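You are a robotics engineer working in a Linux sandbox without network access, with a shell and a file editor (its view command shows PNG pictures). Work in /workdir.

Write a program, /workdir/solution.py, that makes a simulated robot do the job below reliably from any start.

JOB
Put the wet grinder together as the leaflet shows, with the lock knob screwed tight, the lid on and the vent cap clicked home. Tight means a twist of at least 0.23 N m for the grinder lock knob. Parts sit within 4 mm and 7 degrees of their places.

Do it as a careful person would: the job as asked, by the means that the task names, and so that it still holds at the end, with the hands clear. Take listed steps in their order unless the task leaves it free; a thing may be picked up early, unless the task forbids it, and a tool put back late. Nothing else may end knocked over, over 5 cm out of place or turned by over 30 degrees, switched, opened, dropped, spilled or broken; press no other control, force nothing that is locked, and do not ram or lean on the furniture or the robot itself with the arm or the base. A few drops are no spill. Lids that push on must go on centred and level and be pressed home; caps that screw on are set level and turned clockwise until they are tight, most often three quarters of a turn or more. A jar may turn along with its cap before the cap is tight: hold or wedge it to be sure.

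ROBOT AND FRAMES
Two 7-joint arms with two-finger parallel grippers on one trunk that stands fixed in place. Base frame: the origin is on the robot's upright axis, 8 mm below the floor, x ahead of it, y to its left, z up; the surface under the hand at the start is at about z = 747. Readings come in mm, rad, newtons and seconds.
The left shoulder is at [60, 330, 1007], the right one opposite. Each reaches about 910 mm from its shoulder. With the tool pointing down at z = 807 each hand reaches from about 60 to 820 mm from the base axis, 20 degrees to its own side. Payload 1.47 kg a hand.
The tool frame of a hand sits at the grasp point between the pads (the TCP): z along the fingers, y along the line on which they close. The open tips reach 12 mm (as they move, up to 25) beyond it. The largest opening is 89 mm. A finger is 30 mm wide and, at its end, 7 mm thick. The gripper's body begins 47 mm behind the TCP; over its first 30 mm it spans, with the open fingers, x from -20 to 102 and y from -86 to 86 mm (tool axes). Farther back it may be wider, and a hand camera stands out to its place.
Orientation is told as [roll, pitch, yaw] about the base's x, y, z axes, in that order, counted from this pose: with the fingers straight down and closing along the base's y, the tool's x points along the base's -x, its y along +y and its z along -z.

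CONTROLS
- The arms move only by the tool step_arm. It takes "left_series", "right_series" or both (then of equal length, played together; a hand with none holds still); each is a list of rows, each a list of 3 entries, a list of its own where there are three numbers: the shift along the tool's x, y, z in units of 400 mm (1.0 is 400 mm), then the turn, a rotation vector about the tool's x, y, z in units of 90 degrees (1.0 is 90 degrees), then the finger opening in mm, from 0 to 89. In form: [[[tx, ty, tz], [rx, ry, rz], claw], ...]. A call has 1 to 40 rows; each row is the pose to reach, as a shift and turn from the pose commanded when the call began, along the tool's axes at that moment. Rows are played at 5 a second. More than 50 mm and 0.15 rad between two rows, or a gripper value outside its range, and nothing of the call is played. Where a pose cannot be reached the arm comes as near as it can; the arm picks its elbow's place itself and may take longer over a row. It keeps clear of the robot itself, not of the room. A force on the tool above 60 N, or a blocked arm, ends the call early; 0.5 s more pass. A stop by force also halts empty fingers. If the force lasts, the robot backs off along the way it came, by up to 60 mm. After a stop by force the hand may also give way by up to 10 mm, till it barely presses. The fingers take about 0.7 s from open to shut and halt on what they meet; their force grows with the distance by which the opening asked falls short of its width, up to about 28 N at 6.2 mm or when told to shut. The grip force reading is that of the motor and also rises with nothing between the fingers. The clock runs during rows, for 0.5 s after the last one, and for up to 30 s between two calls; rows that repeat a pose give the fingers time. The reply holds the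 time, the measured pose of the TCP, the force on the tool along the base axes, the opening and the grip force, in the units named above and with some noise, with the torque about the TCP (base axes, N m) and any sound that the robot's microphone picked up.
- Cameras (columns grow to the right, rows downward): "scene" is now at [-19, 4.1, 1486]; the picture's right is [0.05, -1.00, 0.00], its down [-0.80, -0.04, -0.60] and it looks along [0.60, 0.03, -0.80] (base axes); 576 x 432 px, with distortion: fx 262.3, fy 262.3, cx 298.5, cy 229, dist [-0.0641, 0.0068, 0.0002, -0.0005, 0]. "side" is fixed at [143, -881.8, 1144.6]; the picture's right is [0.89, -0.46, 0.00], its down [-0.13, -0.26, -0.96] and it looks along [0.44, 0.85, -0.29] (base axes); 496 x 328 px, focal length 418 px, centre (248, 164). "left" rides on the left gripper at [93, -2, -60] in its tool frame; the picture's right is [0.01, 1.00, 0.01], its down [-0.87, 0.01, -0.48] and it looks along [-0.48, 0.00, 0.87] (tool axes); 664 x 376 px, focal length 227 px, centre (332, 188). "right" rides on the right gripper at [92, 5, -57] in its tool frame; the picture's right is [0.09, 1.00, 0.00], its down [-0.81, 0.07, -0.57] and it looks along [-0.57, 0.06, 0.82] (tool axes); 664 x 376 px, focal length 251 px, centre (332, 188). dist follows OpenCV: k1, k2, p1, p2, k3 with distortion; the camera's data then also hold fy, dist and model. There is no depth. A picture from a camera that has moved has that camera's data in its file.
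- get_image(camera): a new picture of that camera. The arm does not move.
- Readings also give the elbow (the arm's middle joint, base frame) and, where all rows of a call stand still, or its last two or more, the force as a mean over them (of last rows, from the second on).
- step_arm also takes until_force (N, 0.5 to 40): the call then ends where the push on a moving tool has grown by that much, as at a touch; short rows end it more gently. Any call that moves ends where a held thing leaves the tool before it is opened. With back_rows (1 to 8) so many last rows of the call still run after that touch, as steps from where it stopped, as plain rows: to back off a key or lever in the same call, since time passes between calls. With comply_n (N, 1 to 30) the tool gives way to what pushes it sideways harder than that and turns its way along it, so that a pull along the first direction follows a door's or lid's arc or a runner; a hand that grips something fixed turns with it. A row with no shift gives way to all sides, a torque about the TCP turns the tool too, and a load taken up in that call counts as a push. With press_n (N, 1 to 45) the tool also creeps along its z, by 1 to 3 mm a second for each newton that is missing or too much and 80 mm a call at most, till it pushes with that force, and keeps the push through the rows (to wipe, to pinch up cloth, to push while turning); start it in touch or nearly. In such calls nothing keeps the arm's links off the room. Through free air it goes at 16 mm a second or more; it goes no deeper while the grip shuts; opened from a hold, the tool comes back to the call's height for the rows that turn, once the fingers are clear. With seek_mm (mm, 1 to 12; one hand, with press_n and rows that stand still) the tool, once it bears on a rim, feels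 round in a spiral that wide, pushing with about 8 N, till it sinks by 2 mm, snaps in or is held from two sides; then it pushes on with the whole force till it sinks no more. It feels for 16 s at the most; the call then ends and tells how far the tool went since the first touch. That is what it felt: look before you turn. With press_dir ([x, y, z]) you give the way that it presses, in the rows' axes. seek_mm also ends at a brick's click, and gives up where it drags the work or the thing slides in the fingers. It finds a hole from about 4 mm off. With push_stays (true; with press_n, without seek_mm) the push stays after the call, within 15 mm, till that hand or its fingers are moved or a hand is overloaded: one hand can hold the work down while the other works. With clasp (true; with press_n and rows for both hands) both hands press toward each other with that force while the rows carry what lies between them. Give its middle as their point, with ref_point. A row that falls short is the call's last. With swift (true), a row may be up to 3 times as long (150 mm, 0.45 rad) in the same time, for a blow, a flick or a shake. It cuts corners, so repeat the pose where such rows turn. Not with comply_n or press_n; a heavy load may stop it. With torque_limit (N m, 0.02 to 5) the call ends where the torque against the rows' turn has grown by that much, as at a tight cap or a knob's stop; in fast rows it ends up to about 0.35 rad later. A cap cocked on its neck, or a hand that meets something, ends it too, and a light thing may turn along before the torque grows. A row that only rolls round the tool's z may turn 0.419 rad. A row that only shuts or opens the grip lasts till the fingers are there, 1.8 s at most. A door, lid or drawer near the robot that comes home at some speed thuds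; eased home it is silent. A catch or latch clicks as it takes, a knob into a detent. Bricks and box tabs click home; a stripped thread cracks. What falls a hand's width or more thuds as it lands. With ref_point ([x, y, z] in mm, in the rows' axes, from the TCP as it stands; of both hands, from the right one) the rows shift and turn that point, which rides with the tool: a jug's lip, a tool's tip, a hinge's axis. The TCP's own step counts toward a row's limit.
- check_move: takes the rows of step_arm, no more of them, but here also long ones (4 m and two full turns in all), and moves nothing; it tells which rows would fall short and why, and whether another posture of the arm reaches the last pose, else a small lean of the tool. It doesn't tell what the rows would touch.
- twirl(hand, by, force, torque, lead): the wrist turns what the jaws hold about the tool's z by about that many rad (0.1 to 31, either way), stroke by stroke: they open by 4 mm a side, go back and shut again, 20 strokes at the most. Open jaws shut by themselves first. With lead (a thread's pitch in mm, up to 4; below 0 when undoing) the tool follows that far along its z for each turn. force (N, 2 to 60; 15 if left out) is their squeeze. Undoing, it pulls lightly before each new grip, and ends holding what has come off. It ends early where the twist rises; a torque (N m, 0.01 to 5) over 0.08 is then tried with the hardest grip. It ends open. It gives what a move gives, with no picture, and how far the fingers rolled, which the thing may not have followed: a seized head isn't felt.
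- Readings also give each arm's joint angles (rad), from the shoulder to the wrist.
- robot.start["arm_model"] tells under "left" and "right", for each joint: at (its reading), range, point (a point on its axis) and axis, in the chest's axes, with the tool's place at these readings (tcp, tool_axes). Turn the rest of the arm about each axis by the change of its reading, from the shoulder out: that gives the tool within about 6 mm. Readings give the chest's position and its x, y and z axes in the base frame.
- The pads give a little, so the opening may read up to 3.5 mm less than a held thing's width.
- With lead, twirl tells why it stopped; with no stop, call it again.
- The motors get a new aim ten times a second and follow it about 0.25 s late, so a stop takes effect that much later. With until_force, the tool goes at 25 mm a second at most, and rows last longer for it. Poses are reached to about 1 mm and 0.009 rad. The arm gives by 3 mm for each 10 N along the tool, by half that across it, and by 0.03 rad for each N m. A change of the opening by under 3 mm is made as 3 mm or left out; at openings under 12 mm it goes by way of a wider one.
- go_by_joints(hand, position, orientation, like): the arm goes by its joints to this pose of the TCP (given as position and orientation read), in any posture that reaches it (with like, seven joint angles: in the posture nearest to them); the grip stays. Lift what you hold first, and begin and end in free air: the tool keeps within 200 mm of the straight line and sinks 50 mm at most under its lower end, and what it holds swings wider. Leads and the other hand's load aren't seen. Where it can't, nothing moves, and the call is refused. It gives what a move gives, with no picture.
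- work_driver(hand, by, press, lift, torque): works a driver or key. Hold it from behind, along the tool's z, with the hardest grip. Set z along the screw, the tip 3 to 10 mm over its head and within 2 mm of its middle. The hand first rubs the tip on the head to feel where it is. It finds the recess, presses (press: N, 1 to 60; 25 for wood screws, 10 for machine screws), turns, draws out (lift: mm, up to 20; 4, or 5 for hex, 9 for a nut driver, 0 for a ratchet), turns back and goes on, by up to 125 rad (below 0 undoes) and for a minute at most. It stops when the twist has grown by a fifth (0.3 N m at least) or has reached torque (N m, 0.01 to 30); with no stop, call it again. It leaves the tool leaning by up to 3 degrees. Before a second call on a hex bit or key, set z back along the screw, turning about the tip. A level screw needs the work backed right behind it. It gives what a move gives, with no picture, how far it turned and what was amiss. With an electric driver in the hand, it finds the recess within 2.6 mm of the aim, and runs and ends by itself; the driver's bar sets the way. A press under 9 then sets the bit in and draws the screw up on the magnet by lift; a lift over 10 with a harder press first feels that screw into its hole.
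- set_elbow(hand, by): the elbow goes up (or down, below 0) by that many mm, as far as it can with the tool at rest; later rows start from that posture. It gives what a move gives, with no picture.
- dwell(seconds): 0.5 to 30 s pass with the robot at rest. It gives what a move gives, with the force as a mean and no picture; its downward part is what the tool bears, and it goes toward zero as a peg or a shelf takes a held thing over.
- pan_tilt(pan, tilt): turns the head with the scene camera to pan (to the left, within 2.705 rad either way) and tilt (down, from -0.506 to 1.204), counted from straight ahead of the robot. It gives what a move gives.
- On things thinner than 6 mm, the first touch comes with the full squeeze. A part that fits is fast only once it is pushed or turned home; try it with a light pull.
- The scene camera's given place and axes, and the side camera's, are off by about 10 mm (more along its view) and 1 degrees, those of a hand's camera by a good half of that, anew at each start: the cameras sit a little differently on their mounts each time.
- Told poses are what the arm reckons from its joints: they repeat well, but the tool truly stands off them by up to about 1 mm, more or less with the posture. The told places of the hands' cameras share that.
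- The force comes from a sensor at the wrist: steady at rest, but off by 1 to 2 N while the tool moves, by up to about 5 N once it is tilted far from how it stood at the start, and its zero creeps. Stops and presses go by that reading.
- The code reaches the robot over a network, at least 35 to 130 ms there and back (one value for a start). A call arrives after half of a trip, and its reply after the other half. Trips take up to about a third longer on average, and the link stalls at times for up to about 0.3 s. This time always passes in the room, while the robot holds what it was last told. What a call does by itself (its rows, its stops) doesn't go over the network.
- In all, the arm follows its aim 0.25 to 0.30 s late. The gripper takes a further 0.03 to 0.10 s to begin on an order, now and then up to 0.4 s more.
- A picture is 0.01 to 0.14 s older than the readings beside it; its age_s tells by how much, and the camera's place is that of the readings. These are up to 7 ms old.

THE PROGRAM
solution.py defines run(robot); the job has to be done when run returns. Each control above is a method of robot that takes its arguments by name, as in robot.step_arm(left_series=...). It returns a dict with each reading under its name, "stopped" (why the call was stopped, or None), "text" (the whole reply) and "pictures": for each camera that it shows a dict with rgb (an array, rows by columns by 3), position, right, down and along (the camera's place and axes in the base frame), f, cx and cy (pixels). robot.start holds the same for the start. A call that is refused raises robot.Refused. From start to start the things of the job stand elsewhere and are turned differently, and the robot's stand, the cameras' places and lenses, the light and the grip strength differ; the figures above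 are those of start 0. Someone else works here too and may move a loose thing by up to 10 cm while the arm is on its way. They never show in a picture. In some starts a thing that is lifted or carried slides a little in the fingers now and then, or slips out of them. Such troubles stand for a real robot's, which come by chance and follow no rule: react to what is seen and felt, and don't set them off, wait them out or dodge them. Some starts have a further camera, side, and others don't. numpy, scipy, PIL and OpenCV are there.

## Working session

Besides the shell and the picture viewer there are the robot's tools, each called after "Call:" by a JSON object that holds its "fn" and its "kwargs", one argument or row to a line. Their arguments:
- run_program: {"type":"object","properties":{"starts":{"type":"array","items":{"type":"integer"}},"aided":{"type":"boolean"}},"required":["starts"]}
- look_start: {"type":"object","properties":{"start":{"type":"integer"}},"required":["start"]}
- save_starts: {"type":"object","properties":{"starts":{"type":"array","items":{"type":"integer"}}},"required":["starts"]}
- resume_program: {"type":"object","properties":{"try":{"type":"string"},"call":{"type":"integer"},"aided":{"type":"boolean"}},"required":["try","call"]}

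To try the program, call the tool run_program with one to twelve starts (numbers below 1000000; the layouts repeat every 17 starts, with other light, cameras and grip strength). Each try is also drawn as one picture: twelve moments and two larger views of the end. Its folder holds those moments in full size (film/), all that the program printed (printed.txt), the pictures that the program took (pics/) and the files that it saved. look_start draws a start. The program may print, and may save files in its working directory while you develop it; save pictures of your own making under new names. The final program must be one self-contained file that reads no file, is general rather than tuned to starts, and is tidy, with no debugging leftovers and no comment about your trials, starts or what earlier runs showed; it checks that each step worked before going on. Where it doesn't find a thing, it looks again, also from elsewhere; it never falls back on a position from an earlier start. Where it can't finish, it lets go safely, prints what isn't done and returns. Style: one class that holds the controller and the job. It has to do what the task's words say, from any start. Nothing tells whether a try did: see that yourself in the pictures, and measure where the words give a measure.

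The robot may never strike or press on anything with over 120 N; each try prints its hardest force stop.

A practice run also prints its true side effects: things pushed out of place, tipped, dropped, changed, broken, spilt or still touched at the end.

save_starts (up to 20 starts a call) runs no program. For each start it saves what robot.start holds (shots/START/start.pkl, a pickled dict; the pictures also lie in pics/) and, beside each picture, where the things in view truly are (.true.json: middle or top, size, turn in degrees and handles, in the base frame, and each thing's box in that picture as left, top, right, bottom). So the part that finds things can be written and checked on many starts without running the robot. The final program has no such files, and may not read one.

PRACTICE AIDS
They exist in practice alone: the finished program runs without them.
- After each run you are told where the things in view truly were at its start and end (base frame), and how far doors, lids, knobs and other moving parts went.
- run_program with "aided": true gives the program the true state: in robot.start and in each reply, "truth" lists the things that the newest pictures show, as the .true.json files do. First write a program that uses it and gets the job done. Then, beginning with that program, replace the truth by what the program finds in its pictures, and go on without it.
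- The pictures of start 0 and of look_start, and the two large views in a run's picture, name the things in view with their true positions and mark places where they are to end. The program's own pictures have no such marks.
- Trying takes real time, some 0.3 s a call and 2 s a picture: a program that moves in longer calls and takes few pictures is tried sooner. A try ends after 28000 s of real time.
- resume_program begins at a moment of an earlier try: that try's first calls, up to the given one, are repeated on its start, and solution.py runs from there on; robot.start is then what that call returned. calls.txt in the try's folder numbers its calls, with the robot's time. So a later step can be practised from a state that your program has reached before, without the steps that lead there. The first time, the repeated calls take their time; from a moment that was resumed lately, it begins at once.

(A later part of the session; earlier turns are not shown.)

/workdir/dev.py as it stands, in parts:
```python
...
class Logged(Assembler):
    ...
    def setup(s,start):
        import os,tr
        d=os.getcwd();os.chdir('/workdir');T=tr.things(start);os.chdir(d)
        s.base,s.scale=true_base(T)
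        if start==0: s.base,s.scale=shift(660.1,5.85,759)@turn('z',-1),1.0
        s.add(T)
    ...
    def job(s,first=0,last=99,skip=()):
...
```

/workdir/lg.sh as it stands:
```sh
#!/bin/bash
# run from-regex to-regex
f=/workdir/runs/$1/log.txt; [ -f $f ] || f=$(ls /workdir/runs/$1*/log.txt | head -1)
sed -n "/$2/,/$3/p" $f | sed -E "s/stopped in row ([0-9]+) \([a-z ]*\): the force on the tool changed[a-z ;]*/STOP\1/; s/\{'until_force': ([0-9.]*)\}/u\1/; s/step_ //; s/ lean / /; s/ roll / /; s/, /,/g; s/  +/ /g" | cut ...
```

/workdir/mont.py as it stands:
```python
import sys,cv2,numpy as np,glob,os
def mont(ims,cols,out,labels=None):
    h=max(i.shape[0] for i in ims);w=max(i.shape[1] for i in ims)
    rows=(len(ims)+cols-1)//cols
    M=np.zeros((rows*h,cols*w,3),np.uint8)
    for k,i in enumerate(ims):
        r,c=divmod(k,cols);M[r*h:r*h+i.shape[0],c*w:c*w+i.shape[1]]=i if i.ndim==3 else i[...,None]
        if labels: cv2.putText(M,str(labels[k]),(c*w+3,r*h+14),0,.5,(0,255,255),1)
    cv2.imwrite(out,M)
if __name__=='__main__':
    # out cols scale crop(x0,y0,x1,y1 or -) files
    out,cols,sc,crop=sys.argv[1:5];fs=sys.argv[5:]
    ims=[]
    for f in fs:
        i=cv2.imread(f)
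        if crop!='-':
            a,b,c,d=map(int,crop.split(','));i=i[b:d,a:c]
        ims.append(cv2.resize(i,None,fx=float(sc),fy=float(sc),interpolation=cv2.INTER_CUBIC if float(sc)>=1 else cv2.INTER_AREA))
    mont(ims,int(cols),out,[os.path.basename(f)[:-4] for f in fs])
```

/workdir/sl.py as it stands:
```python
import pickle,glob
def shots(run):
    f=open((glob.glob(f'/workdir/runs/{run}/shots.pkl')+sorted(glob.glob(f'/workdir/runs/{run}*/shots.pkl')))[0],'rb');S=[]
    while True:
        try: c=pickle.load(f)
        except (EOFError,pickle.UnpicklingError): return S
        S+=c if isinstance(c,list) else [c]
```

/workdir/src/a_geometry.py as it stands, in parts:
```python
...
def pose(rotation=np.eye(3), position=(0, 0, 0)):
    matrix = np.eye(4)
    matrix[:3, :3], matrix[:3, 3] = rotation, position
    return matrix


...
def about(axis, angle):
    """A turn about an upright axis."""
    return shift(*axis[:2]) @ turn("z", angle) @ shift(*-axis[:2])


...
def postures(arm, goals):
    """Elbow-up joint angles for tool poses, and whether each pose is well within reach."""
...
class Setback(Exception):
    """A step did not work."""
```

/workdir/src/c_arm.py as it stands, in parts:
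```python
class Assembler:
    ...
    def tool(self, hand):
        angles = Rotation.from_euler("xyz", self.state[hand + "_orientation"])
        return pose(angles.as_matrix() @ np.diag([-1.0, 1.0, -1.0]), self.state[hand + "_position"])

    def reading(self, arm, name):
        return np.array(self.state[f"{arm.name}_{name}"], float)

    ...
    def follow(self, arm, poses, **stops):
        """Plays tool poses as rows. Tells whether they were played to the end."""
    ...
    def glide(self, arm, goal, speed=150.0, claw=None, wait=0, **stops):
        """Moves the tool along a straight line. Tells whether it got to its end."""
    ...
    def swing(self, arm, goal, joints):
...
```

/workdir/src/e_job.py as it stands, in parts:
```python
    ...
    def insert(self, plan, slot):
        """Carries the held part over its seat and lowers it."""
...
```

View /workdir/v/a.png

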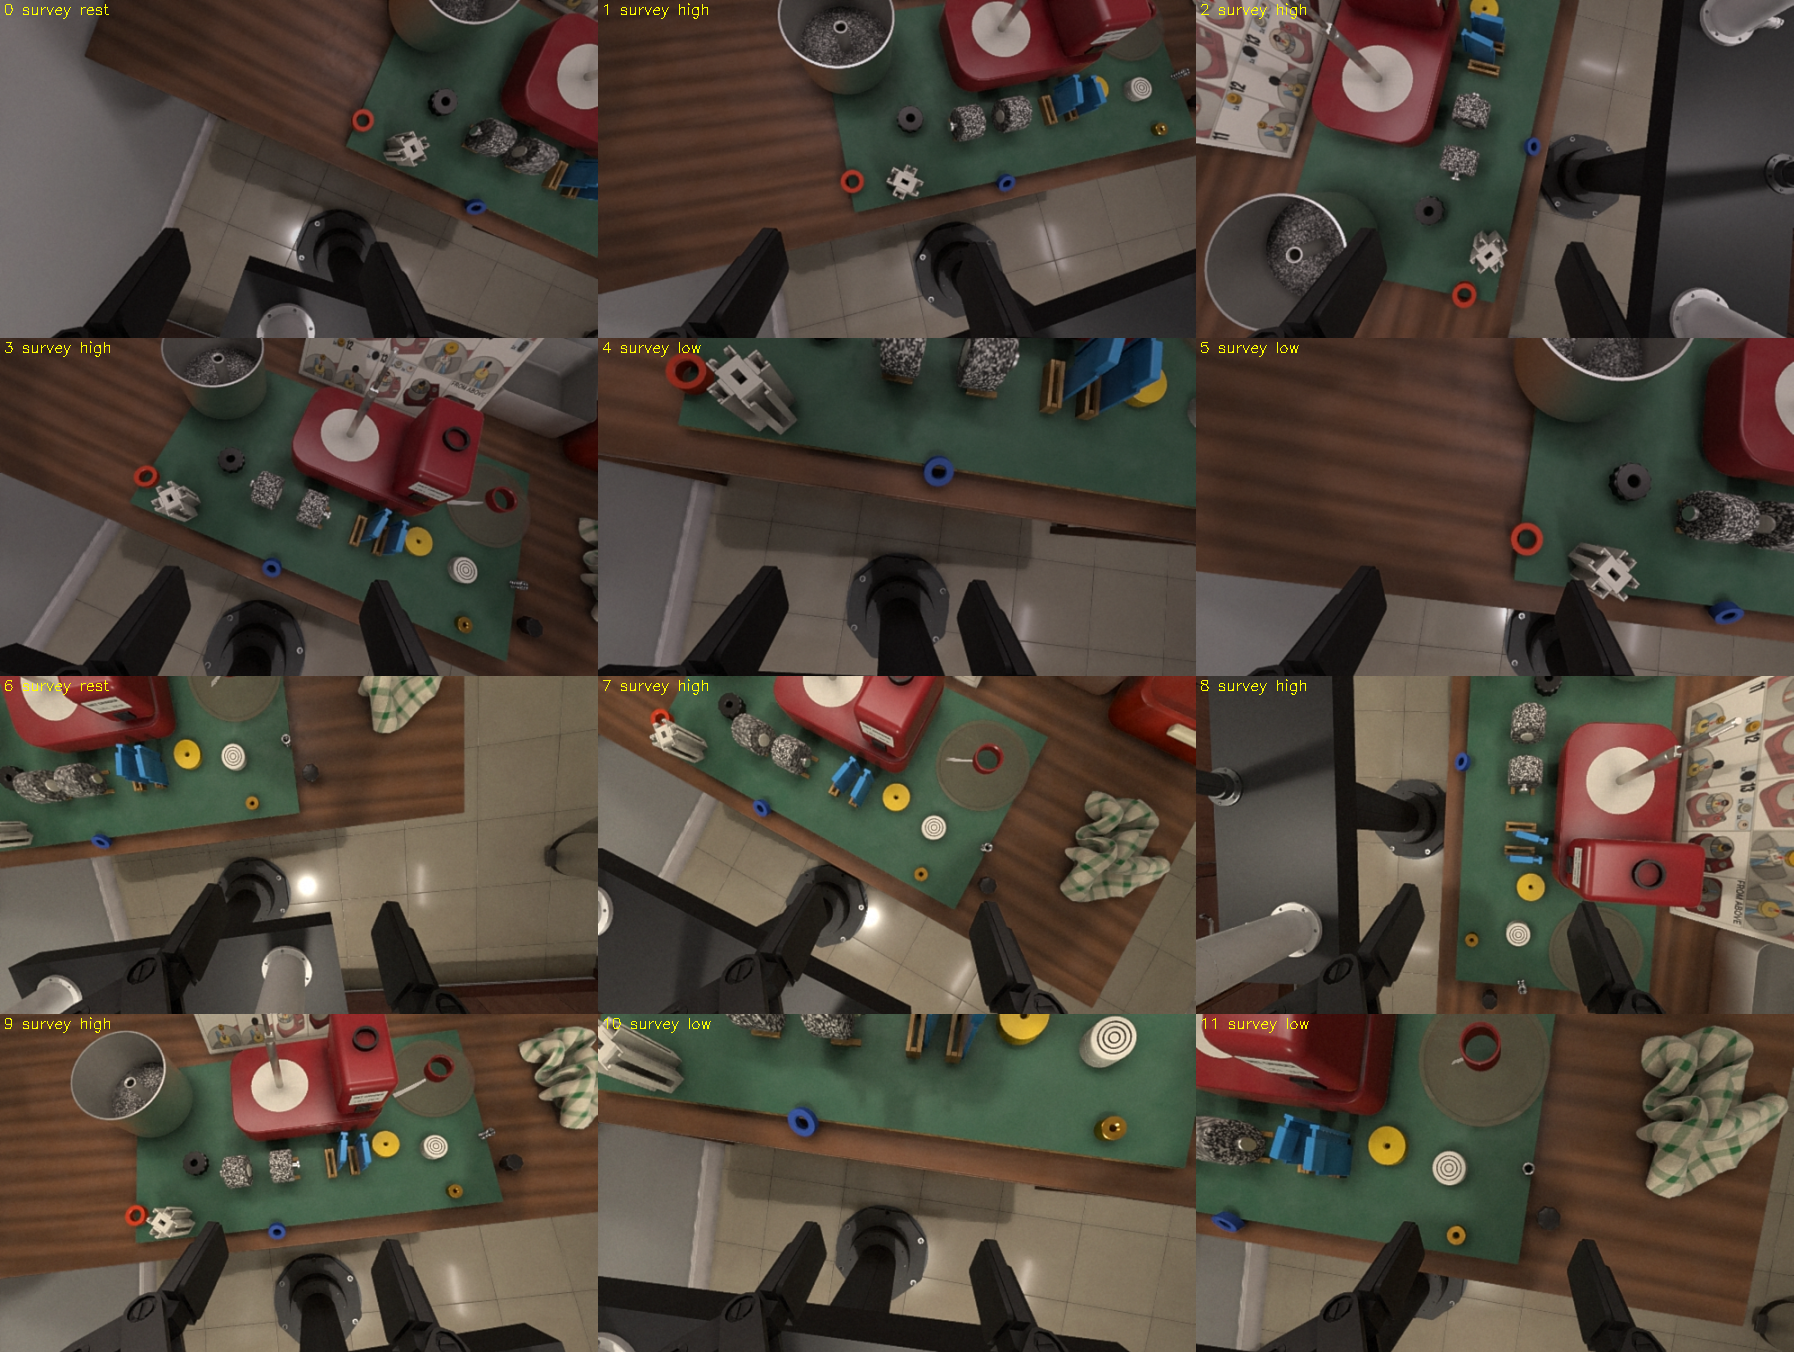

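```bash
cd /workdir && ./lg.sh 017_start1 "seal hover" "FAIL" 150 | head -24; echo; ./lg.sh 017_start2 "seal hover" "FAIL" 150 | head -32
```

```text
## 43 shot 16 seal hover [([750.0,-19.0,1001.0],[-0.5,0.1,239.6],-60.0,0)]
 believed [ 750.2 -19.2 1001.5]
44 58.0 r [ 744.5 -18.7 1011.1] az -3 38 0 F [0.5,-0.5,0.0] [0.06,0.09,0.06] o 32.4 26.0 u3 
45 59.6 r [ 744.3 -18.8 1004.6] az -3 38 0 F [0.3,-0.6,0.1] [0.08,0.06,0.08] o 32.4 25.8 u3 
46 62.4 r [744.6 -18.8 953.7] az -3 38 0 F [0.4,-0.3,0.0] [0.05,0.05,0.05] o 35.2 27.6 u3 
47 64.2 r [744.9 -18.8 949. ] az -3 38 -0 F [0.0,-0.8,2.8] [0.06,0.09,0.09] o 35.2 28.1 u3 
48 65.3 r [744.9 -18.8 949. ] az -3 38 0 F [1.0,-0.2,0.9] [0.06,0.02,0.05] o 35.2 27.7 u3 STOP3
49 66.1 r [744.9 -18.8 949. ] az -3 38 -0 F [-0.2,-1.0,3.1] [0.04,0.09,0.09] o 35.2 27.8 u14 
50 66.9 r [744.9 -18.8 949. ] az -3 38 -0 F [-1.3,-1.6,5.0] [0.03,0.11,0.09] o 35.2 27.9 u14 
51 67.7 r [744.7 -18.8 948.9] az -3 38 -0 F [-0.1,-1.5,7.2] [0.01,0.06,0.07] o 35.2 28.0 u14 
52 68.5 r [744.7 -18.8 948.9] az -3 38 -0 F [-3.6,-2.7,9.6] [-0.01,0.09,0.08] o 35.2 27.7 u14 
53 69.4 r [744.6 -18.9 948.8] az -3 39 -0 F [-1.7,-2.0,11.7] [0.0,0.05,0.06] o 35.2 27.5 u14 
54 70.2 r [744.5 -19. 948.8] az -3 39 -0 F [-2.8,-2.5,14.5] [-0.01,0.05,0.06] o 35.2 28.1 u14 
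55 71.0 r [744.4 -19. 948.7] az -3 39 -1 F [0.0,-1.2,15.5] [0.05,-0.03,0.06] o 35.2 27.8 u14 
56 71.8 r [744.4 -19.1 948.5] az -3 39 -1 F [-1.4,-1.7,17.8] [0.02,0.01,0.04] o 35.2 28.1 u14 
57 73.0 r [744.9 -18.8 948.6] az -3 38 -0 F [3.6,0.4,0.4] [0.1,-0.02,0.07] o 35.2 27.9 
58 74.7 r [745. -18.8 948.6] az -3 38 0 F [0.9,-0.1,-3.1] [0.07,0.09,0.08] o 35.2 28.5 u6 
59 76.1 r [745. -18.8 948.6] az -3 38 -0 F [-0.7,-0.9,2.2] [0.04,0.14,0.09] o 35.2 27.9 u3 
60 77.3 r [745. -18.8 948.6] az -3 38 0 F [3.2,-0.5,-0.9] [0.1,0.01,0.09] o 35.2 28.7 u6 
61 79.0 r [744.9 -18.8 948.6] az -3 38 0 F [1.2,-0.8,1.3] [0.04,0.02,0.04] o 35.2 28.6 u3 STOP4
62 79.8 r [744.9 -18.8 948.6] az -3 38 0 F [5.4,-0.5,-0.5] [0.08,-0.01,0.08] o 35.2 27.9 u6 
63 81.5 r [744.9 -18.8 948.6] az -3 38 0 F [3.6,-0.2,0.6] [0.05,-0.02,0.07] o 35.2 27.6 u3 STOP4
64 82.5 r [744.5 -19. 948.6] az -3 38 -0 F [8.3,0.9,-1.3] [0.08,-0.13,0.08] o 35.2 27.9 u6 
65 84.2 r [744.4 -18.9 948.7] az -3 38 -0 F [5.9,0.4,0.0] [0.08,-0.12,0.07] o 35.2 28.2 u3 STOP4

## 45 shot 16 seal hover [([615.0,70.0,986.0],[-0.3,0.1,240.0],139.0,0)]
 believed [614.9 70.2 985.9]
46 62.3 l [609.2 73. 996.6] az -26 40 -0 F [-0.3,0.2,0.3] [-0.04,0.01,0.0] o 30.4 16.9 u3 
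47 64.0 l [609. 73. 989.7] az -26 40 -0 F [0.1,0.1,0.5] [0.0,0.08,0.0] o 30.4 17.1 u3 
48 66.6 l [609.1 72.8 942.2] az -26 40 -0 F [0.1,0.3,0.2] [-0.04,0.05,-0.01] o 32.3 22.2 u3 
49 68.6 l [609.1 72.4 937.3] az -26 40 -0 F [-0.2,0.4,0.4] [-0.02,0.05,-0.01] o 32.3 22.5 u3 STOP6
50 69.5 l [609.2 72.2 937.6] az -26 40 -0 F [-0.9,0.6,3.0] [0.01,0.07,0.0] o 32.3 22.5 u14 
51 70.3 l [609.2 72.3 937.5] az -26 40 -0 F [-2.1,1.1,5.4] [0.03,0.1,0.0] o 32.3 22.9 u14 
52 71.2 l [609.1 72.4 937.5] az -26 40 -0 F [-2.8,1.0,7.7] [0.01,0.14,-0.02] o 32.3 22.2 u14 
53 72.0 l [609. 72.5 937.4] az -26 41 -0 F [-3.0,1.1,10.7] [0.02,0.11,-0.01] o 32.3 22.0 u14 
54 72.9 l [608.9 72.7 937.2] az -26 41 -0 F [-4.3,1.6,14.4] [0.07,0.17,0.0] o 32.3 22.6 u14 
55 73.7 l [607.3 74.1 927.6] az -26 40 -0 F [-0.4,1.6,9.2] [-0.09,-0.2,0.01] o 32.3 22.7 u14 
56 75.2 l [608.2 74.1 926.5] az -26 41 0 F [2.3,-1.1,-0.1] [-0.02,-0.05,-0.03] o 32.3 23.0 u14 STOP3
57 76.0 l [608.5 73.9 926.7] az -26 40 0 F [2.8,0.8,-0.2] [-0.09,-0.06,0.0] o 32.3 22.6 
58 77.1 l [608.5 73.9 926.6] az -26 40 0 F [3.5,0.0,0.0] [-0.02,-0.03,-0.05] o 32.3 22.1 u3 STOP2
59 77.9 l [608.6 73.9 926.6] az -26 40 0 F [3.3,1.4,2.3] [-0.06,-0.02,-0.07] o 32.3 22.3 u14 
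60 78.8 l [608.6 74. 926.6] az -26 40 0 F [0.4,0.9,5.1] [0.0,0.01,0.01] o 32.3 21.8 u14 
61 79.6 l [608.5 74. 926.6] az -26 40 0 F [-0.9,1.8,7.7] [-0.02,0.02,-0.02] o 32.3 22.4 u14 
62 80.5 l [608.5 74. 926.5] az -26 40 -0 F [-2.5,2.6,11.6] [-0.05,0.05,0.01] o 32.3 22.4 u14 
63 81.3 l [608.4 74. 926.5] az -26 40 -0 F [-1.9,3.2,14.8] [0.01,0.05,0.0] o 32.3 22.9 u14 
64 82.2 l [608.4 74. 926.4] az -26 41 -0 F [-2.9,2.5,17.1] [0.0,0.06,0.01] o 32.3 23.0 u14 
65 83.0 l [608.4 74. 926.4] az -26 41 -0 F [-3.5,2.7,18.3] [0.0,0.06,0.02] o 32.3 21.9 u14 
66 84.1 l [608.6 73.9 926.4] az -26 40 -0 F [5.0,0.2,-0.4] [-0.05,-0.08,-0.02] o 32.3 22.7 
67 85.0 l [608.6 73.9 926.5] az -26 40 -0 F [4.6,-0.6,-2.0] [-0.07,-0.06,-0.01] o 32.3 22.3 u6 
68 86.5 l [608.5 73.9 926.5] az -26 40 -0 F [1.0,0.5,1.2] [-0.03,-0.02,0.01] o 32.3 22.9 u3 STOP4
69 87.4 l [608.4 74.2 926.4] az -26 40 0 F [4.3,-2.0,-1.0] [-0.06,0.01,-0.02] o 32.3 22.8 u6 
70 89.0 l [608.3 74.2 926.4] az -26 40 0 F [0.8,0.1,1.3] [-0.03,0.05,-0.01] o 32.3 22.9 u3 STOP4
71 90.2 l [608.2 74.1 926.4] az -26 40 -0 F [0.3,0.5,0.9] [-0.08,0.01,-0.09] o 32.3 21.9 u6 STOP1
72 91.6 l [608.2 74.1 926.4] az -26 40 -0 F [0.7,-0.2,1.2] [-0.06,0.0,-0.13] o 32.3 21.9 u3 STOP3
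73 92.4 l [608.1 74.1 926.4] az -26 40 -0 F [3.5,-0.7,-1.1] [-0.03,-0.05,-0.05] o 32.3 22.0 u6 
74 94.0 l [608.1 74.1 926.4] az -26 40 -0 F [3.5,-0.7,0.6] [0.01,-0.09,0.02] o 32.3 22.3 u3 STOP4
75 94.9 l [608.2 74.2 926.5] az -26 40 0 F [3.3,0.3,-0.6] [-0.05,-0.07,-0.02] o 32.3 22.1 u6 
```

```bash
cd /workdir && ./lg.sh 017_start10 "seal hover" "== .*coupling" 130 | head -70; grep -n "" runs/017_start1/calls.txt | sed -n 36,46p | cut -c1-150
```

```text
## 45 shot 16 seal hover [([588.0,133.0,1008.0],[-0.2,-0.6,239.4],-177.0,0)]
 believed [ 587.5 133.4 1008.5]
46 59.0 r [ 582.3 127.3 1017.6] az 48 45 0 F [1.1,0.4,0.6] [-0.09,0.18,0.07] o 32.4 17.0 u3 
47 60.8 r [ 582.2 127.2 1011.2] az 48 45 0 F [0.8,0.5,0.7] [-0.12,0.15,0.03] o 32.4 16.8 u3 
48 63.6 r [582. 126.8 959.6] az 48 45 0 F [0.9,0.5,0.4] [-0.1,0.14,0.04] o 34.6 21.5 u3 
49 65.6 r [582.1 127.7 956.2] az 48 45 -0 F [1.3,1.7,0.7] [-0.04,0.15,0.06] o 34.6 21.2 u3 STOP6
50 66.4 r [582. 127.4 956.2] az 48 45 -0 F [1.2,2.1,2.0] [-0.01,0.14,0.06] o 34.6 20.6 u14 
51 67.2 r [581.6 128. 955.3] az 48 45 -0 F [0.1,1.2,4.6] [0.0,0.16,0.07] o 34.6 21.1 u14 
52 68.0 r [581.6 128.1 955. ] az 48 46 -0 F [-1.1,1.1,7.4] [0.01,0.2,0.08] o 34.6 21.3 u14 
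53 68.8 r [581.7 128.5 954.8] az 48 46 -0 F [-2.3,0.3,10.6] [0.0,0.25,0.09] o 34.6 20.9 u14 
54 69.7 r [581.5 128.6 954.6] az 48 46 -0 F [-1.7,-0.1,13.3] [0.04,0.22,0.09] o 34.6 21.3 u14 
55 70.5 r [581.4 128.7 954.4] az 48 46 -0 F [-2.8,-1.4,16.2] [0.05,0.25,0.1] o 34.6 21.4 u14 
56 71.3 r [581.1 128.9 954.1] az 48 46 -0 F [-3.2,-1.8,17.3] [0.05,0.27,0.11] o 34.6 21.5 u14 
57 72.5 r [580.9 129. 953.2] az 48 45 -0 F [2.0,3.4,0.3] [0.02,0.1,0.06] o 34.6 21.2 
58 73.3 r [580.8 128.9 953.2] az 48 45 -0 F [1.7,3.1,1.4] [-0.01,0.13,0.07] o 34.6 21.7 u3 
59 74.4 r [580.8 128.8 949.1] az 48 45 -0 F [2.2,2.8,-2.1] [-0.07,0.15,0.06] o 34.6 20.8 u3 STOP3
60 75.2 r [580.8 128.9 949.2] az 48 45 0 F [1.4,3.6,0.4] [-0.04,0.15,0.06] o 34.6 21.5 u14 
61 76.0 r [580.8 128.9 949.2] az 48 45 0 F [0.6,1.5,1.5] [-0.06,0.18,0.07] o 34.6 21.3 u14 
62 76.8 r [580.8 129.1 948.9] az 48 45 0 F [0.2,0.8,3.6] [-0.05,0.17,0.07] o 34.6 21.4 u14 
63 77.6 r [581.5 129.8 945.6] az 48 45 0 F [1.8,2.0,3.5] [-0.03,0.11,0.05] o 34.6 21.6 u14 
64 78.6 r [580.9 129.9 938.4] az 48 45 0 F [0.8,1.8,3.6] [-0.02,0.18,0.06] o 34.6 20.8 u14 
65 79.8 r [580.9 129.8 926.6] az 48 45 0 F [1.1,1.9,3.6] [-0.05,0.15,0.08] o 34.6 21.5 u14 
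66 81.1 r [581.1 129.9 913.5] az 48 45 0 F [0.6,0.8,3.5] [-0.07,0.13,0.05] o 34.6 21.3 u14 
67 82.3 r [580.9 129.9 902.3] az 48 45 0 F [1.2,1.7,3.7] [-0.05,0.2,0.08] o 34.6 21.2 u14 
68 83.5 r [580.8 130.2 890.5] az 48 45 0 F [0.6,0.7,3.6] [-0.07,0.18,0.06] o 34.6 20.7 u14 
69 84.3 r [580.5 129.1 890.6] az 48 45 0 F [2.7,2.7,-1.7] [-0.04,0.17,0.09] o 34.6 21.4 
## 70 shot 17 seal lowered 51.1 [([587.0,135.0,867.0],[-1.1,1.3,105.4],-177.0,0)]
 believed [586.3 135.4 867. ]
71 85.8 r [580.8 129.3 893.6] az 48 45 0 F [1.0,0.3,0.7] [-0.08,0.16,0.06] o 41.8 0.1 
72 87.2 r [581.6 129.8 914.5] az 48 45 0 F [1.2,0.3,0.7] [-0.09,0.18,0.07] o 41.8 0.1 u6 
73 89.4 r [ 581. 130.2 1035. ] az 48 45 0 F [1.2,0.1,0.8] [-0.08,0.2,0.09] o 41.8 0.1 
## 74 shot 18 seal released [([587.0,135.0,867.0],[-1.1,1.3,105.4],-177.0,0)]
75 91.9 go_by r [ 369.2 -440.4 1080.1] az -15 25 -0 F [0.2,0.6,0.8] [-0.06,0.08,-0.04] o 41.8 0.1 
76 94.5 go_by l [ 573.2 140.5 1038.7] az -27 65 -0 F [-0.5,0.3,0.1] [-0.01,-0.01,0.0] o 88.9 0.1 
77 96.3 l [ 573.4 141. 1039.2] az -27 65 0 F [-0.3,0.0,0.2] [0.01,-0.01,0.04] o 20.9 0.0 
## 78 shot 19 seal push hover [([587.0,135.0,867.0],[-1.1,1.3,105.4],-177.0,0)]
79 102.6 l [573.7 140.4 901.8] az -27 65 0 F [-0.3,-0.1,0.2] [0.01,0.0,0.06] o 20.9 0.1 u3 
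80 104.5 l [574.1 140.7 895.4] az -27 65 0 F [-0.4,0.0,0.3] [0.0,0.01,0.05] o 20.9 0.0 u3 STOP7
81 105.3 l [574. 141. 893.8] az -27 65 0 F [-0.5,0.1,0.7] [0.01,0.01,0.05] o 20.9 0.1 u14 
82 106.1 l [574.1 141.1 893. ] az -27 65 -0 F [-1.8,0.5,5.1] [0.01,-0.03,0.07] o 20.9 0.0 u14 
83 106.9 l [573.9 141.2 892.7] az -27 66 -0 F [-2.6,1.1,9.6] [0.0,-0.08,0.08] o 20.9 0.0 u14 
84 107.7 l [574.1 141.3 892.3] az -27 66 -0 F [-4.2,1.9,14.3] [-0.03,-0.12,0.07] o 20.9 0.1 u14 
85 108.5 l [574. 141.4 891.8] az -27 67 -0 F [-5.2,1.2,18.3] [-0.07,-0.16,0.07] o 20.9 0.1 u14 
86 109.3 l [572.6 141.9 876.3] az -27 65 0 F [0.9,-0.3,3.0] [0.01,-0.04,0.04] o 20.9 0.0 u14 
87 110.5 l [572.9 141.7 864.1] az -27 65 -0 F [0.1,0.4,3.2] [0.03,-0.05,0.06] o 20.9 0.0 u14 
88 111.9 l [573. 141.8 852.3] az -27 65 -0 F [0.1,0.4,3.2] [0.03,-0.04,0.06] o 20.9 0.0 u14 
89 113.1 l [573.2 141.8 845.9] az -27 66 -0 F [-3.4,2.1,13.1] [-0.06,-0.09,0.07] o 20.9 0.0 u14 
90 114.1 l [572.8 142. 845.5] az -27 67 -0 F [-7.5,2.5,25.8] [-0.16,-0.18,0.12] o 20.9 0.5 u14 
91 114.9 l [572.8 142. 845.4] az -27 67 -0 F [-5.9,2.2,27.1] [-0.18,-0.24,0.12] o 20.9 0.2 u14 
92 116.1 l [573.5 141.7 846.2] az -27 65 0 F [1.0,-1.2,2.4] [-0.02,-0.05,0.03] o 20.9 0.1 
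## 93 shot 20 seal pushed -0.5 [([587.0,136.0,816.0],[-1.0,2.3,57.0],-177.0,0)]
94 120.1 l [ 573.1 141.4 1039.8] az -27 65 0 F [-0.5,-0.3,0.2] [0.03,-0.01,0.08] o 20.9 0.0 
== 94 coupling 0
36:36 48.8 s step_arm
37:37 49.8 s step_arm
38:38 49.9 s get_image
39:39 54.2 s go_by_joints
40:40 54.3 s get_image
41:41 55.3 s step_arm
42:42 56.7 s step_arm
43:43 56.7 s get_image
44:44 58.0 s step_arm
45:45 59.6 s step_arm
46:46 62.4 s step_arm
```

```bash
cd /workdir && cat > solution.py <<'EOF'
import sys,os; sys.path.insert(0,'/workdir')
from dev import *
class T(Logged):
    def press(self, arm, goal, limit):
        top = height = self.tool(arm.name)[2, 3]
        axis=self.base[:3,3]
        depth=3
        for _ in range(14):
            mid = pose(goal[:3,:3],(*goal[:2,3],max(goal[2,3],height-depth)))
            self.follow(arm,[about(axis,a)@mid for a in (5,10,3,-3,-10,-5,0)])
            force = self.reading(arm, "ft_force") - arm.bias
            sunk, height = height - self.tool(arm.name)[2, 3], self.tool(arm.name)[2, 3]
            if mid[2,3]<=goal[2,3] or (force[2]>limit and sunk<.3): break
            if sunk<8: depth+=3
        self.glide(arm, pose(goal[:3, :3], self.tool(arm.name)[:3, 3]), speed=40)
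        raise Setback('done')
def run(robot):
    A=T(robot);A.setup(int(os.getcwd().split('start')[-1])%17)
    for arm in A.arms.values(): A.swing(arm,arm.rest,postures(arm,arm.rest)[0][0])
    A.job(last=1)
EOF
```

```text
(no output)
```

Call:
{"fn": "run_program", "kwargs": {
  "starts": [1,2,10],
  "aided": true
}}

```text
start 1: the program ran to its end; ended at 58 s after 35 calls; force stops 0; side effects: wg seal is still touched; picture: runs/018_start1/film.png
truly, at the start (base frame, mm): blue shaft seal middle [458.0, 40.0, 754.0], turned 105.0 degrees; black drive coupling middle [633.0, 196.0, 760.0], turned 118.0 degrees; steel grinder drum middle [807.0, 283.0, 799.0], turned 121.0 degrees; red thrust bush middle [542.0, 338.0, 757.0], turned 169.0 degrees; white stone holder middle [513.0, 245.0, 779.0], turned -131.0 degrees; roller stone middle [592.0, 102.0, 783.0], turned -4.0 degrees; blue batter wiper middle [592.0, -119.0, 784.0], turned 165.0 degrees; roller stone middle [586.0, -3.0, 783.0], turned 177.0 degrees; blue batter wiper middle [581.0, -159.0, 784.0], turned 176.0 degrees; yellow keeper disc middle [600.0, -222.0, 756.0], turned -156.0 degrees; pressure spring middle [582.0, -434.0, 762.0], turned -139.0 degrees; brass spring collar middle [476.0, -337.0, 756.0], turned 133.0 degrees; clear grinder lid middle [733.0, -356.0, 774.0], turned -99.0 degrees; grinder lock knob middle [513.0, -470.0, 752.0], turned -2.0 degrees; white vent cap middle [574.0, -320.0, 759.0], turned -143.0 degrees; wet grinder base middle [748.0, -68.0, 865.0], turned -93.0 degrees
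truly, at the end (base frame, mm): blue shaft seal middle [752.0, -19.0, 875.0], turned -60.0 degrees; black drive coupling middle [633.0, 196.0, 760.0], turned 118.0 degrees; steel grinder drum middle [807.0, 283.0, 799.0], turned 121.0 degrees; red thrust bush middle [542.0, 338.0, 757.0], turned 169.0 degrees; white stone holder middle [513.0, 245.0, 779.0], turned -131.0 degrees; roller stone middle [592.0, 102.0, 783.0], turned -4.0 degrees; blue batter wiper middle [592.0, -118.0, 784.0], turned 165.0 degrees; roller stone middle [586.0, -3.0, 783.0], turned 177.0 degrees; blue batter wiper middle [582.0, -159.0, 784.0], turned 176.0 degrees; yellow keeper disc middle [600.0, -222.0, 756.0], turned -156.0 degrees; pressure spring middle [582.0, -434.0, 762.0], turned -139.0 degrees; brass spring collar middle [476.0, -337.0, 756.0], turned 133.0 degrees; clear grinder lid middle [733.0, -356.0, 774.0], turned -99.0 degrees; grinder lock knob middle [513.0, -470.0, 752.0], turned -2.0 degrees; white vent cap middle [574.0, -320.0, 759.0], turned -143.0 degrees; wet grinder base middle [748.0, -68.0, 865.0], turned -93.0 degrees
FAIL seal 0 33 done

start 2: the program ran to its end; ended at 59 s after 36 calls; force stops 0; side effects: wg seal is still touched; picture: runs/018_start2/film.png
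truly, at the start (base frame, mm): blue shaft seal middle [444.0, 394.0, 752.0], turned 59.0 degrees; black drive coupling middle [335.0, 175.0, 754.0], turned 63.0 degrees; steel grinder drum middle [623.0, 357.0, 792.0], turned -165.0 degrees; red thrust bush middle [301.0, 280.0, 740.0], turned -51.0 degrees; white stone holder middle [443.0, 318.0, 773.0], turned 145.0 degrees; roller stone middle [449.0, 158.0, 777.0], turned 4.0 degrees; blue batter wiper middle [467.0, -22.0, 778.0], turned -176.0 degrees; roller stone middle [455.0, 68.0, 777.0], turned -176.0 degrees; blue batter wiper middle [454.0, -49.0, 777.0], turned -178.0 degrees; yellow keeper disc middle [453.0, -290.0, 751.0], turned 123.0 degrees; pressure spring middle [634.0, -192.0, 756.0], turned -134.0 degrees; brass spring collar middle [359.0, -212.0, 751.0], turned 150.0 degrees; clear grinder lid middle [634.0, -366.0, 765.0], turned -123.0 degrees; grinder lock knob middle [346.0, -276.0, 748.0], turned 171.0 degrees; white vent cap middle [453.0, -122.0, 753.0], turned -96.0 degrees; green work board middle [537.0, 29.0, 747.0], turned -86.0 degrees
truly, at the end (base frame, mm): blue shaft seal middle [615.0, 71.0, 856.0], turned 139.0 degrees; black drive coupling middle [336.0, 175.0, 754.0], turned 63.0 degrees; steel grinder drum middle [623.0, 357.0, 792.0], turned -165.0 degrees; red thrust bush middle [301.0, 280.0, 740.0], turned -51.0 degrees; white stone holder middle [444.0, 318.0, 773.0], turned 145.0 degrees; roller stone middle [450.0, 158.0, 777.0], turned 4.0 degrees; blue batter wiper middle [467.0, -22.0, 778.0], turned -176.0 degrees; roller stone middle [455.0, 68.0, 777.0], turned -176.0 degrees; blue batter wiper middle [454.0, -49.0, 777.0], turned -178.0 degrees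; yellow keeper disc middle [454.0, -290.0, 751.0], turned 123.0 degrees; pressure spring middle [635.0, -192.0, 756.0], turned -134.0 degrees; brass spring collar middle [360.0, -212.0, 751.0], turned 150.0 degrees; clear grinder lid middle [634.0, -367.0, 765.0], turned -123.0 degrees; grinder lock knob middle [346.0, -276.0, 748.0], turned 171.0 degrees; white vent cap middle [453.0, -122.0, 753.0], turned -96.0 degrees; wet grinder base middle [617.0, 25.0, 855.0], turned -86.0 degrees
FAIL seal 0 34 done

start 10: the program ran to its end; ended at 53 s after 35 calls; force stops 0; side effects: wg seal is still touched; picture: runs/018_start10/film.png
truly, at the start (base frame, mm): blue shaft seal middle [302.0, 205.0, 762.0], turned -155.0 degrees; black drive coupling middle [368.0, -168.0, 765.0], turned -25.0 degrees; steel grinder drum middle [571.0, 429.0, 804.0], turned 91.0 degrees; red thrust bush middle [320.0, 284.0, 762.0], turned -28.0 degrees; white stone holder middle [427.0, 360.0, 785.0], turned -83.0 degrees; roller stone middle [415.0, 229.0, 788.0], turned 3.0 degrees; blue batter wiper middle [431.0, 39.0, 790.0], turned -177.0 degrees; roller stone middle [418.0, 134.0, 789.0], turned 8.0 degrees; blue batter wiper middle [436.0, 2.0, 789.0], turned -178.0 degrees; yellow keeper disc middle [463.0, -108.0, 761.0], turned -167.0 degrees; pressure spring middle [435.0, -258.0, 767.0], turned 164.0 degrees; brass spring collar middle [376.0, -88.0, 761.0], turned -15.0 degrees; clear grinder lid middle [625.0, -256.0, 779.0], turned -149.0 degrees; grinder lock knob middle [553.0, -131.0, 769.0], turned 133.0 degrees; white vent cap middle [375.0, 449.0, 764.0], turned 54.0 degrees; green work board middle [505.0, 92.0, 757.0], turned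 -87.0 degrees
truly, at the end (base frame, mm): blue shaft seal middle [587.0, 135.0, 864.0], turned -177.0 degrees; black drive coupling middle [367.0, -169.0, 765.0], turned -25.0 degrees; steel grinder drum middle [571.0, 429.0, 804.0], turned 91.0 degrees; red thrust bush middle [320.0, 284.0, 762.0], turned -28.0 degrees; white stone holder middle [427.0, 360.0, 785.0], turned -83.0 degrees; roller stone middle [415.0, 229.0, 788.0], turned 3.0 degrees; blue batter wiper middle [431.0, 39.0, 790.0], turned -177.0 degrees; roller stone middle [418.0, 134.0, 789.0], turned 7.0 degrees; blue batter wiper middle [436.0, 2.0, 789.0], turned -178.0 degrees; yellow keeper disc middle [463.0, -108.0, 761.0], turned -167.0 degrees; pressure spring middle [434.0, -258.0, 767.0], turned 164.0 degrees; brass spring collar middle [376.0, -88.0, 761.0], turned -15.0 degrees; clear grinder lid middle [625.0, -256.0, 779.0], turned -149.0 degrees; grinder lock knob middle [553.0, -132.0, 769.0], turned 133.0 degrees; white vent cap middle [375.0, 449.0, 764.0], turned 54.0 degrees; wet grinder base middle [589.0, 87.0, 871.0], turned -87.0 degrees
FAIL seal 0 33 done
```

```bash
cd /workdir && for s in 1 2 10; do ./lg.sh 018_start$s "seal hover" "FAIL" 120 | head -24; echo; done
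```

```text
## 18 shot 4 seal hover [([751.0,-19.0,1001.0],[0.4,0.1,239.6],-60.0,0)]
 believed [ 750.6 -18.7 1001. ]
19 29.8 r [ 744.8 -19.1 1011.3] az -3 38 -0 F [0.5,-0.5,0.0] [0.07,0.07,0.07] o 32.4 25.4 u3 
20 31.4 r [ 744.7 -18.8 1004.1] az -3 38 0 F [0.4,-0.6,0.2] [0.08,0.09,0.08] o 32.4 25.5 u3 
21 34.2 r [744.5 -18.6 954.3] az -3 38 0 F [0.6,-0.3,0.0] [0.05,0.07,0.05] o 35.2 27.9 u3 
22 36.4 r [744.5 -18.5 948.8] az -3 38 -0 F [0.7,-0.5,0.8] [0.08,0.05,0.06] o 35.2 27.8 u3 STOP6
23 38.4 r [745.2 -18.9 948.2] az -4 38 -0 F [0.5,-0.4,2.6] [0.08,0.0,0.01] o 35.2 27.6 
24 40.4 r [745.2 -19. 947.4] az -3 38 -0 F [-0.5,-1.0,5.4] [0.07,0.08,-0.06] o 35.2 27.5 
25 42.5 r [745.1 -18.9 945.7] az -4 39 -0 F [-0.1,-1.4,6.9] [0.02,0.03,-0.06] o 35.2 27.9 
26 44.5 r [745.1 -18.8 943. ] az -3 39 -0 F [-1.0,-1.9,9.8] [-0.04,0.05,-0.07] o 35.2 27.7 
27 46.5 r [745.5 -18.8 939.5] az -3 39 -1 F [-1.3,-2.0,11.2] [0.05,0.04,-0.02] o 35.2 28.0 
28 48.5 r [745.5 -18.6 934.6] az -3 39 -0 F [-3.0,-2.4,13.3] [0.0,0.09,0.0] o 35.2 28.0 
29 50.5 r [745.2 -18.6 926.8] az -3 39 -0 F [-3.2,-2.8,13.3] [0.06,0.09,0.01] o 35.2 28.1 
30 52.5 r [745.5 -18.5 916.6] az -3 39 -0 F [-2.9,-2.1,13.1] [0.03,0.06,-0.01] o 35.2 28.0 
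31 54.6 r [745.8 -18.3 906.4] az -3 39 -0 F [-3.2,-2.4,13.9] [0.01,0.09,0.0] o 35.2 28.0 
32 56.6 r [745.9 -18.4 898.8] az -3 39 -1 F [-3.3,-2.4,14.1] [0.0,0.08,-0.02] o 35.2 28.0 
33 57.6 r [746.1 -18.3 898.8] az -3 38 -0 F [0.7,-0.7,1.1] [0.11,-0.01,0.08] o 35.2 28.1 

## 19 shot 4 seal hover [([615.0,70.0,985.0],[-0.3,0.1,239.0],139.0,0)]
 believed [615.5 70.1 985.5]
20 30.6 l [608.8 72.2 996.4] az -26 40 -0 F [0.0,0.0,0.3] [0.0,0.05,0.0] o 30.7 17.3 u3 
21 32.2 l [609. 72.5 989.7] az -26 40 0 F [0.0,0.3,0.4] [-0.04,0.07,-0.01] o 30.7 16.9 u3 
22 34.9 l [609.4 72.9 942.1] az -26 40 0 F [0.3,0.1,0.0] [-0.03,0.05,-0.01] o 32.3 21.5 u3 
23 37.0 l [609.5 73.4 936.3] az -26 40 0 F [-0.2,0.5,0.4] [-0.04,0.03,-0.01] o 32.3 21.5 u3 STOP6
24 39.1 l [609. 74.1 934.7] az -26 40 -0 F [-0.9,3.0,2.1] [0.06,0.04,-0.08] o 32.3 21.4 
25 41.1 l [609. 74.1 933.5] az -26 40 -0 F [-3.6,3.9,7.1] [0.13,0.12,-0.04] o 32.3 21.9 
26 43.2 l [609.2 74.1 931.7] az -26 40 0 F [-4.7,4.8,9.2] [0.1,0.15,-0.09] o 32.3 21.7 
27 45.2 l [609.1 73.7 928.1] az -26 40 -0 F [-5.0,4.9,10.5] [0.1,0.15,-0.07] o 32.3 22.3 
28 47.4 l [609. 73.9 923.2] az -26 41 -0 F [-6.8,5.6,13.9] [0.06,0.19,-0.11] o 32.3 21.4 
29 49.4 l [608.9 74.1 915. ] az -26 41 -0 F [-6.6,5.9,13.7] [0.07,0.12,-0.08] o 32.3 21.6 
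30 51.5 l [609.1 73.9 906.4] az -26 41 -0 F [-5.9,5.0,13.2] [0.04,0.14,-0.1] o 32.3 21.2 
31 53.5 l [609.1 73.9 897.2] az -26 41 -1 F [-5.7,4.5,12.1] [0.06,0.08,-0.09] o 32.3 21.8 
32 55.6 l [609.4 74. 888.7] az -26 41 -0 F [-6.5,5.5,13.0] [0.06,0.12,-0.07] o 32.3 21.8 
33 57.6 l [609.3 73.8 880.7] az -26 41 -0 F [-5.7,4.7,11.8] [0.09,0.13,-0.07] o 32.3 21.5 
34 58.7 l [609.4 73.8 880.7] az -26 40 -0 F [0.4,0.1,0.7] [-0.05,-0.05,-0.02] o 32.3 21.5 

## 20 shot 4 seal hover [([588.0,133.0,1009.0],[-0.2,-0.6,240.3],-177.0,1)]
 believed [ 588.3 133.8 1009.1]
21 29.4 r [ 582.5 127.3 1017.8] az 48 45 0 F [0.9,0.5,0.8] [-0.12,0.16,0.02] o 32.4 16.4 u3 
22 31.2 r [ 582.4 127.3 1011.1] az 48 45 0 F [1.0,0.5,0.7] [-0.11,0.16,0.06] o 32.4 16.9 u3 
23 34.0 r [581.9 126.9 959.3] az 48 45 0 F [1.0,0.2,0.5] [-0.06,0.16,0.07] o 34.6 21.0 u3 
24 36.0 r [582.4 127.9 956.6] az 48 45 0 F [1.3,1.3,1.6] [-0.13,0.17,0.03] o 34.6 21.1 u3 STOP6
25 38.0 r [581.3 129.3 954.4] az 48 45 -0 F [1.7,3.9,2.5] [0.03,0.17,0.07] o 34.6 21.2 
26 40.1 r [580.9 129.3 947.7] az 48 45 -0 F [2.9,3.9,0.3] [0.03,0.11,0.09] o 34.6 20.6 
27 42.1 r [581.2 129.3 937.2] az 48 45 -0 F [2.5,4.7,0.2] [-0.02,0.12,0.05] o 34.6 20.6 
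28 44.1 r [581.4 129.5 926.6] az 48 45 -0 F [2.6,4.2,0.7] [0.01,0.11,0.04] o 34.6 21.3 
29 46.1 r [581.4 129.3 915.7] az 48 45 -0 F [2.8,5.1,-0.5] [0.01,0.11,0.06] o 34.6 21.5 
30 48.1 r [581.4 129.2 904.7] az 48 45 -0 F [2.7,5.7,-0.8] [0.02,0.1,0.01] o 34.6 21.4 
31 50.1 r [581.3 129.3 893.6] az 48 45 -0 F [3.2,5.5,-0.6] [0.01,0.14,0.05] o 34.6 21.4 
32 52.1 r [581.2 129.3 888.1] az 48 45 -0 F [3.5,6.2,-1.2] [0.01,0.11,0.01] o 34.6 21.0 
33 52.9 r [581.1 129.3 888.1] az 48 45 0 F [2.5,2.8,1.8] [-0.06,0.1,0.02] o 34.6 20.7 
```

```bash
cd /workdir
cat > t2.py <<'EOF'
from sl import shots
from mont import mont
import cv2
S=shots('012_start0')+shots('013')[:5]+shots('015')[:7]+shots('016')
ims=[];lab=[]
for c in S:
    if c['tag'].split()[1] in('above','lifted'):
        i=c['rgb'][...,::-1]
        big=c['tag'].split()[0] in('drum','lid')
        i=cv2.resize(i[:,144:520],(280,280),interpolation=cv2.INTER_AREA) if big else cv2.resize(i[110:376,200:466],(280,280))
        ims.append(i);lab.append(c['tag'])
mont(ims,7,'v/a.png',lab)
EOF
python t2.py
```

```text
(no output)
```

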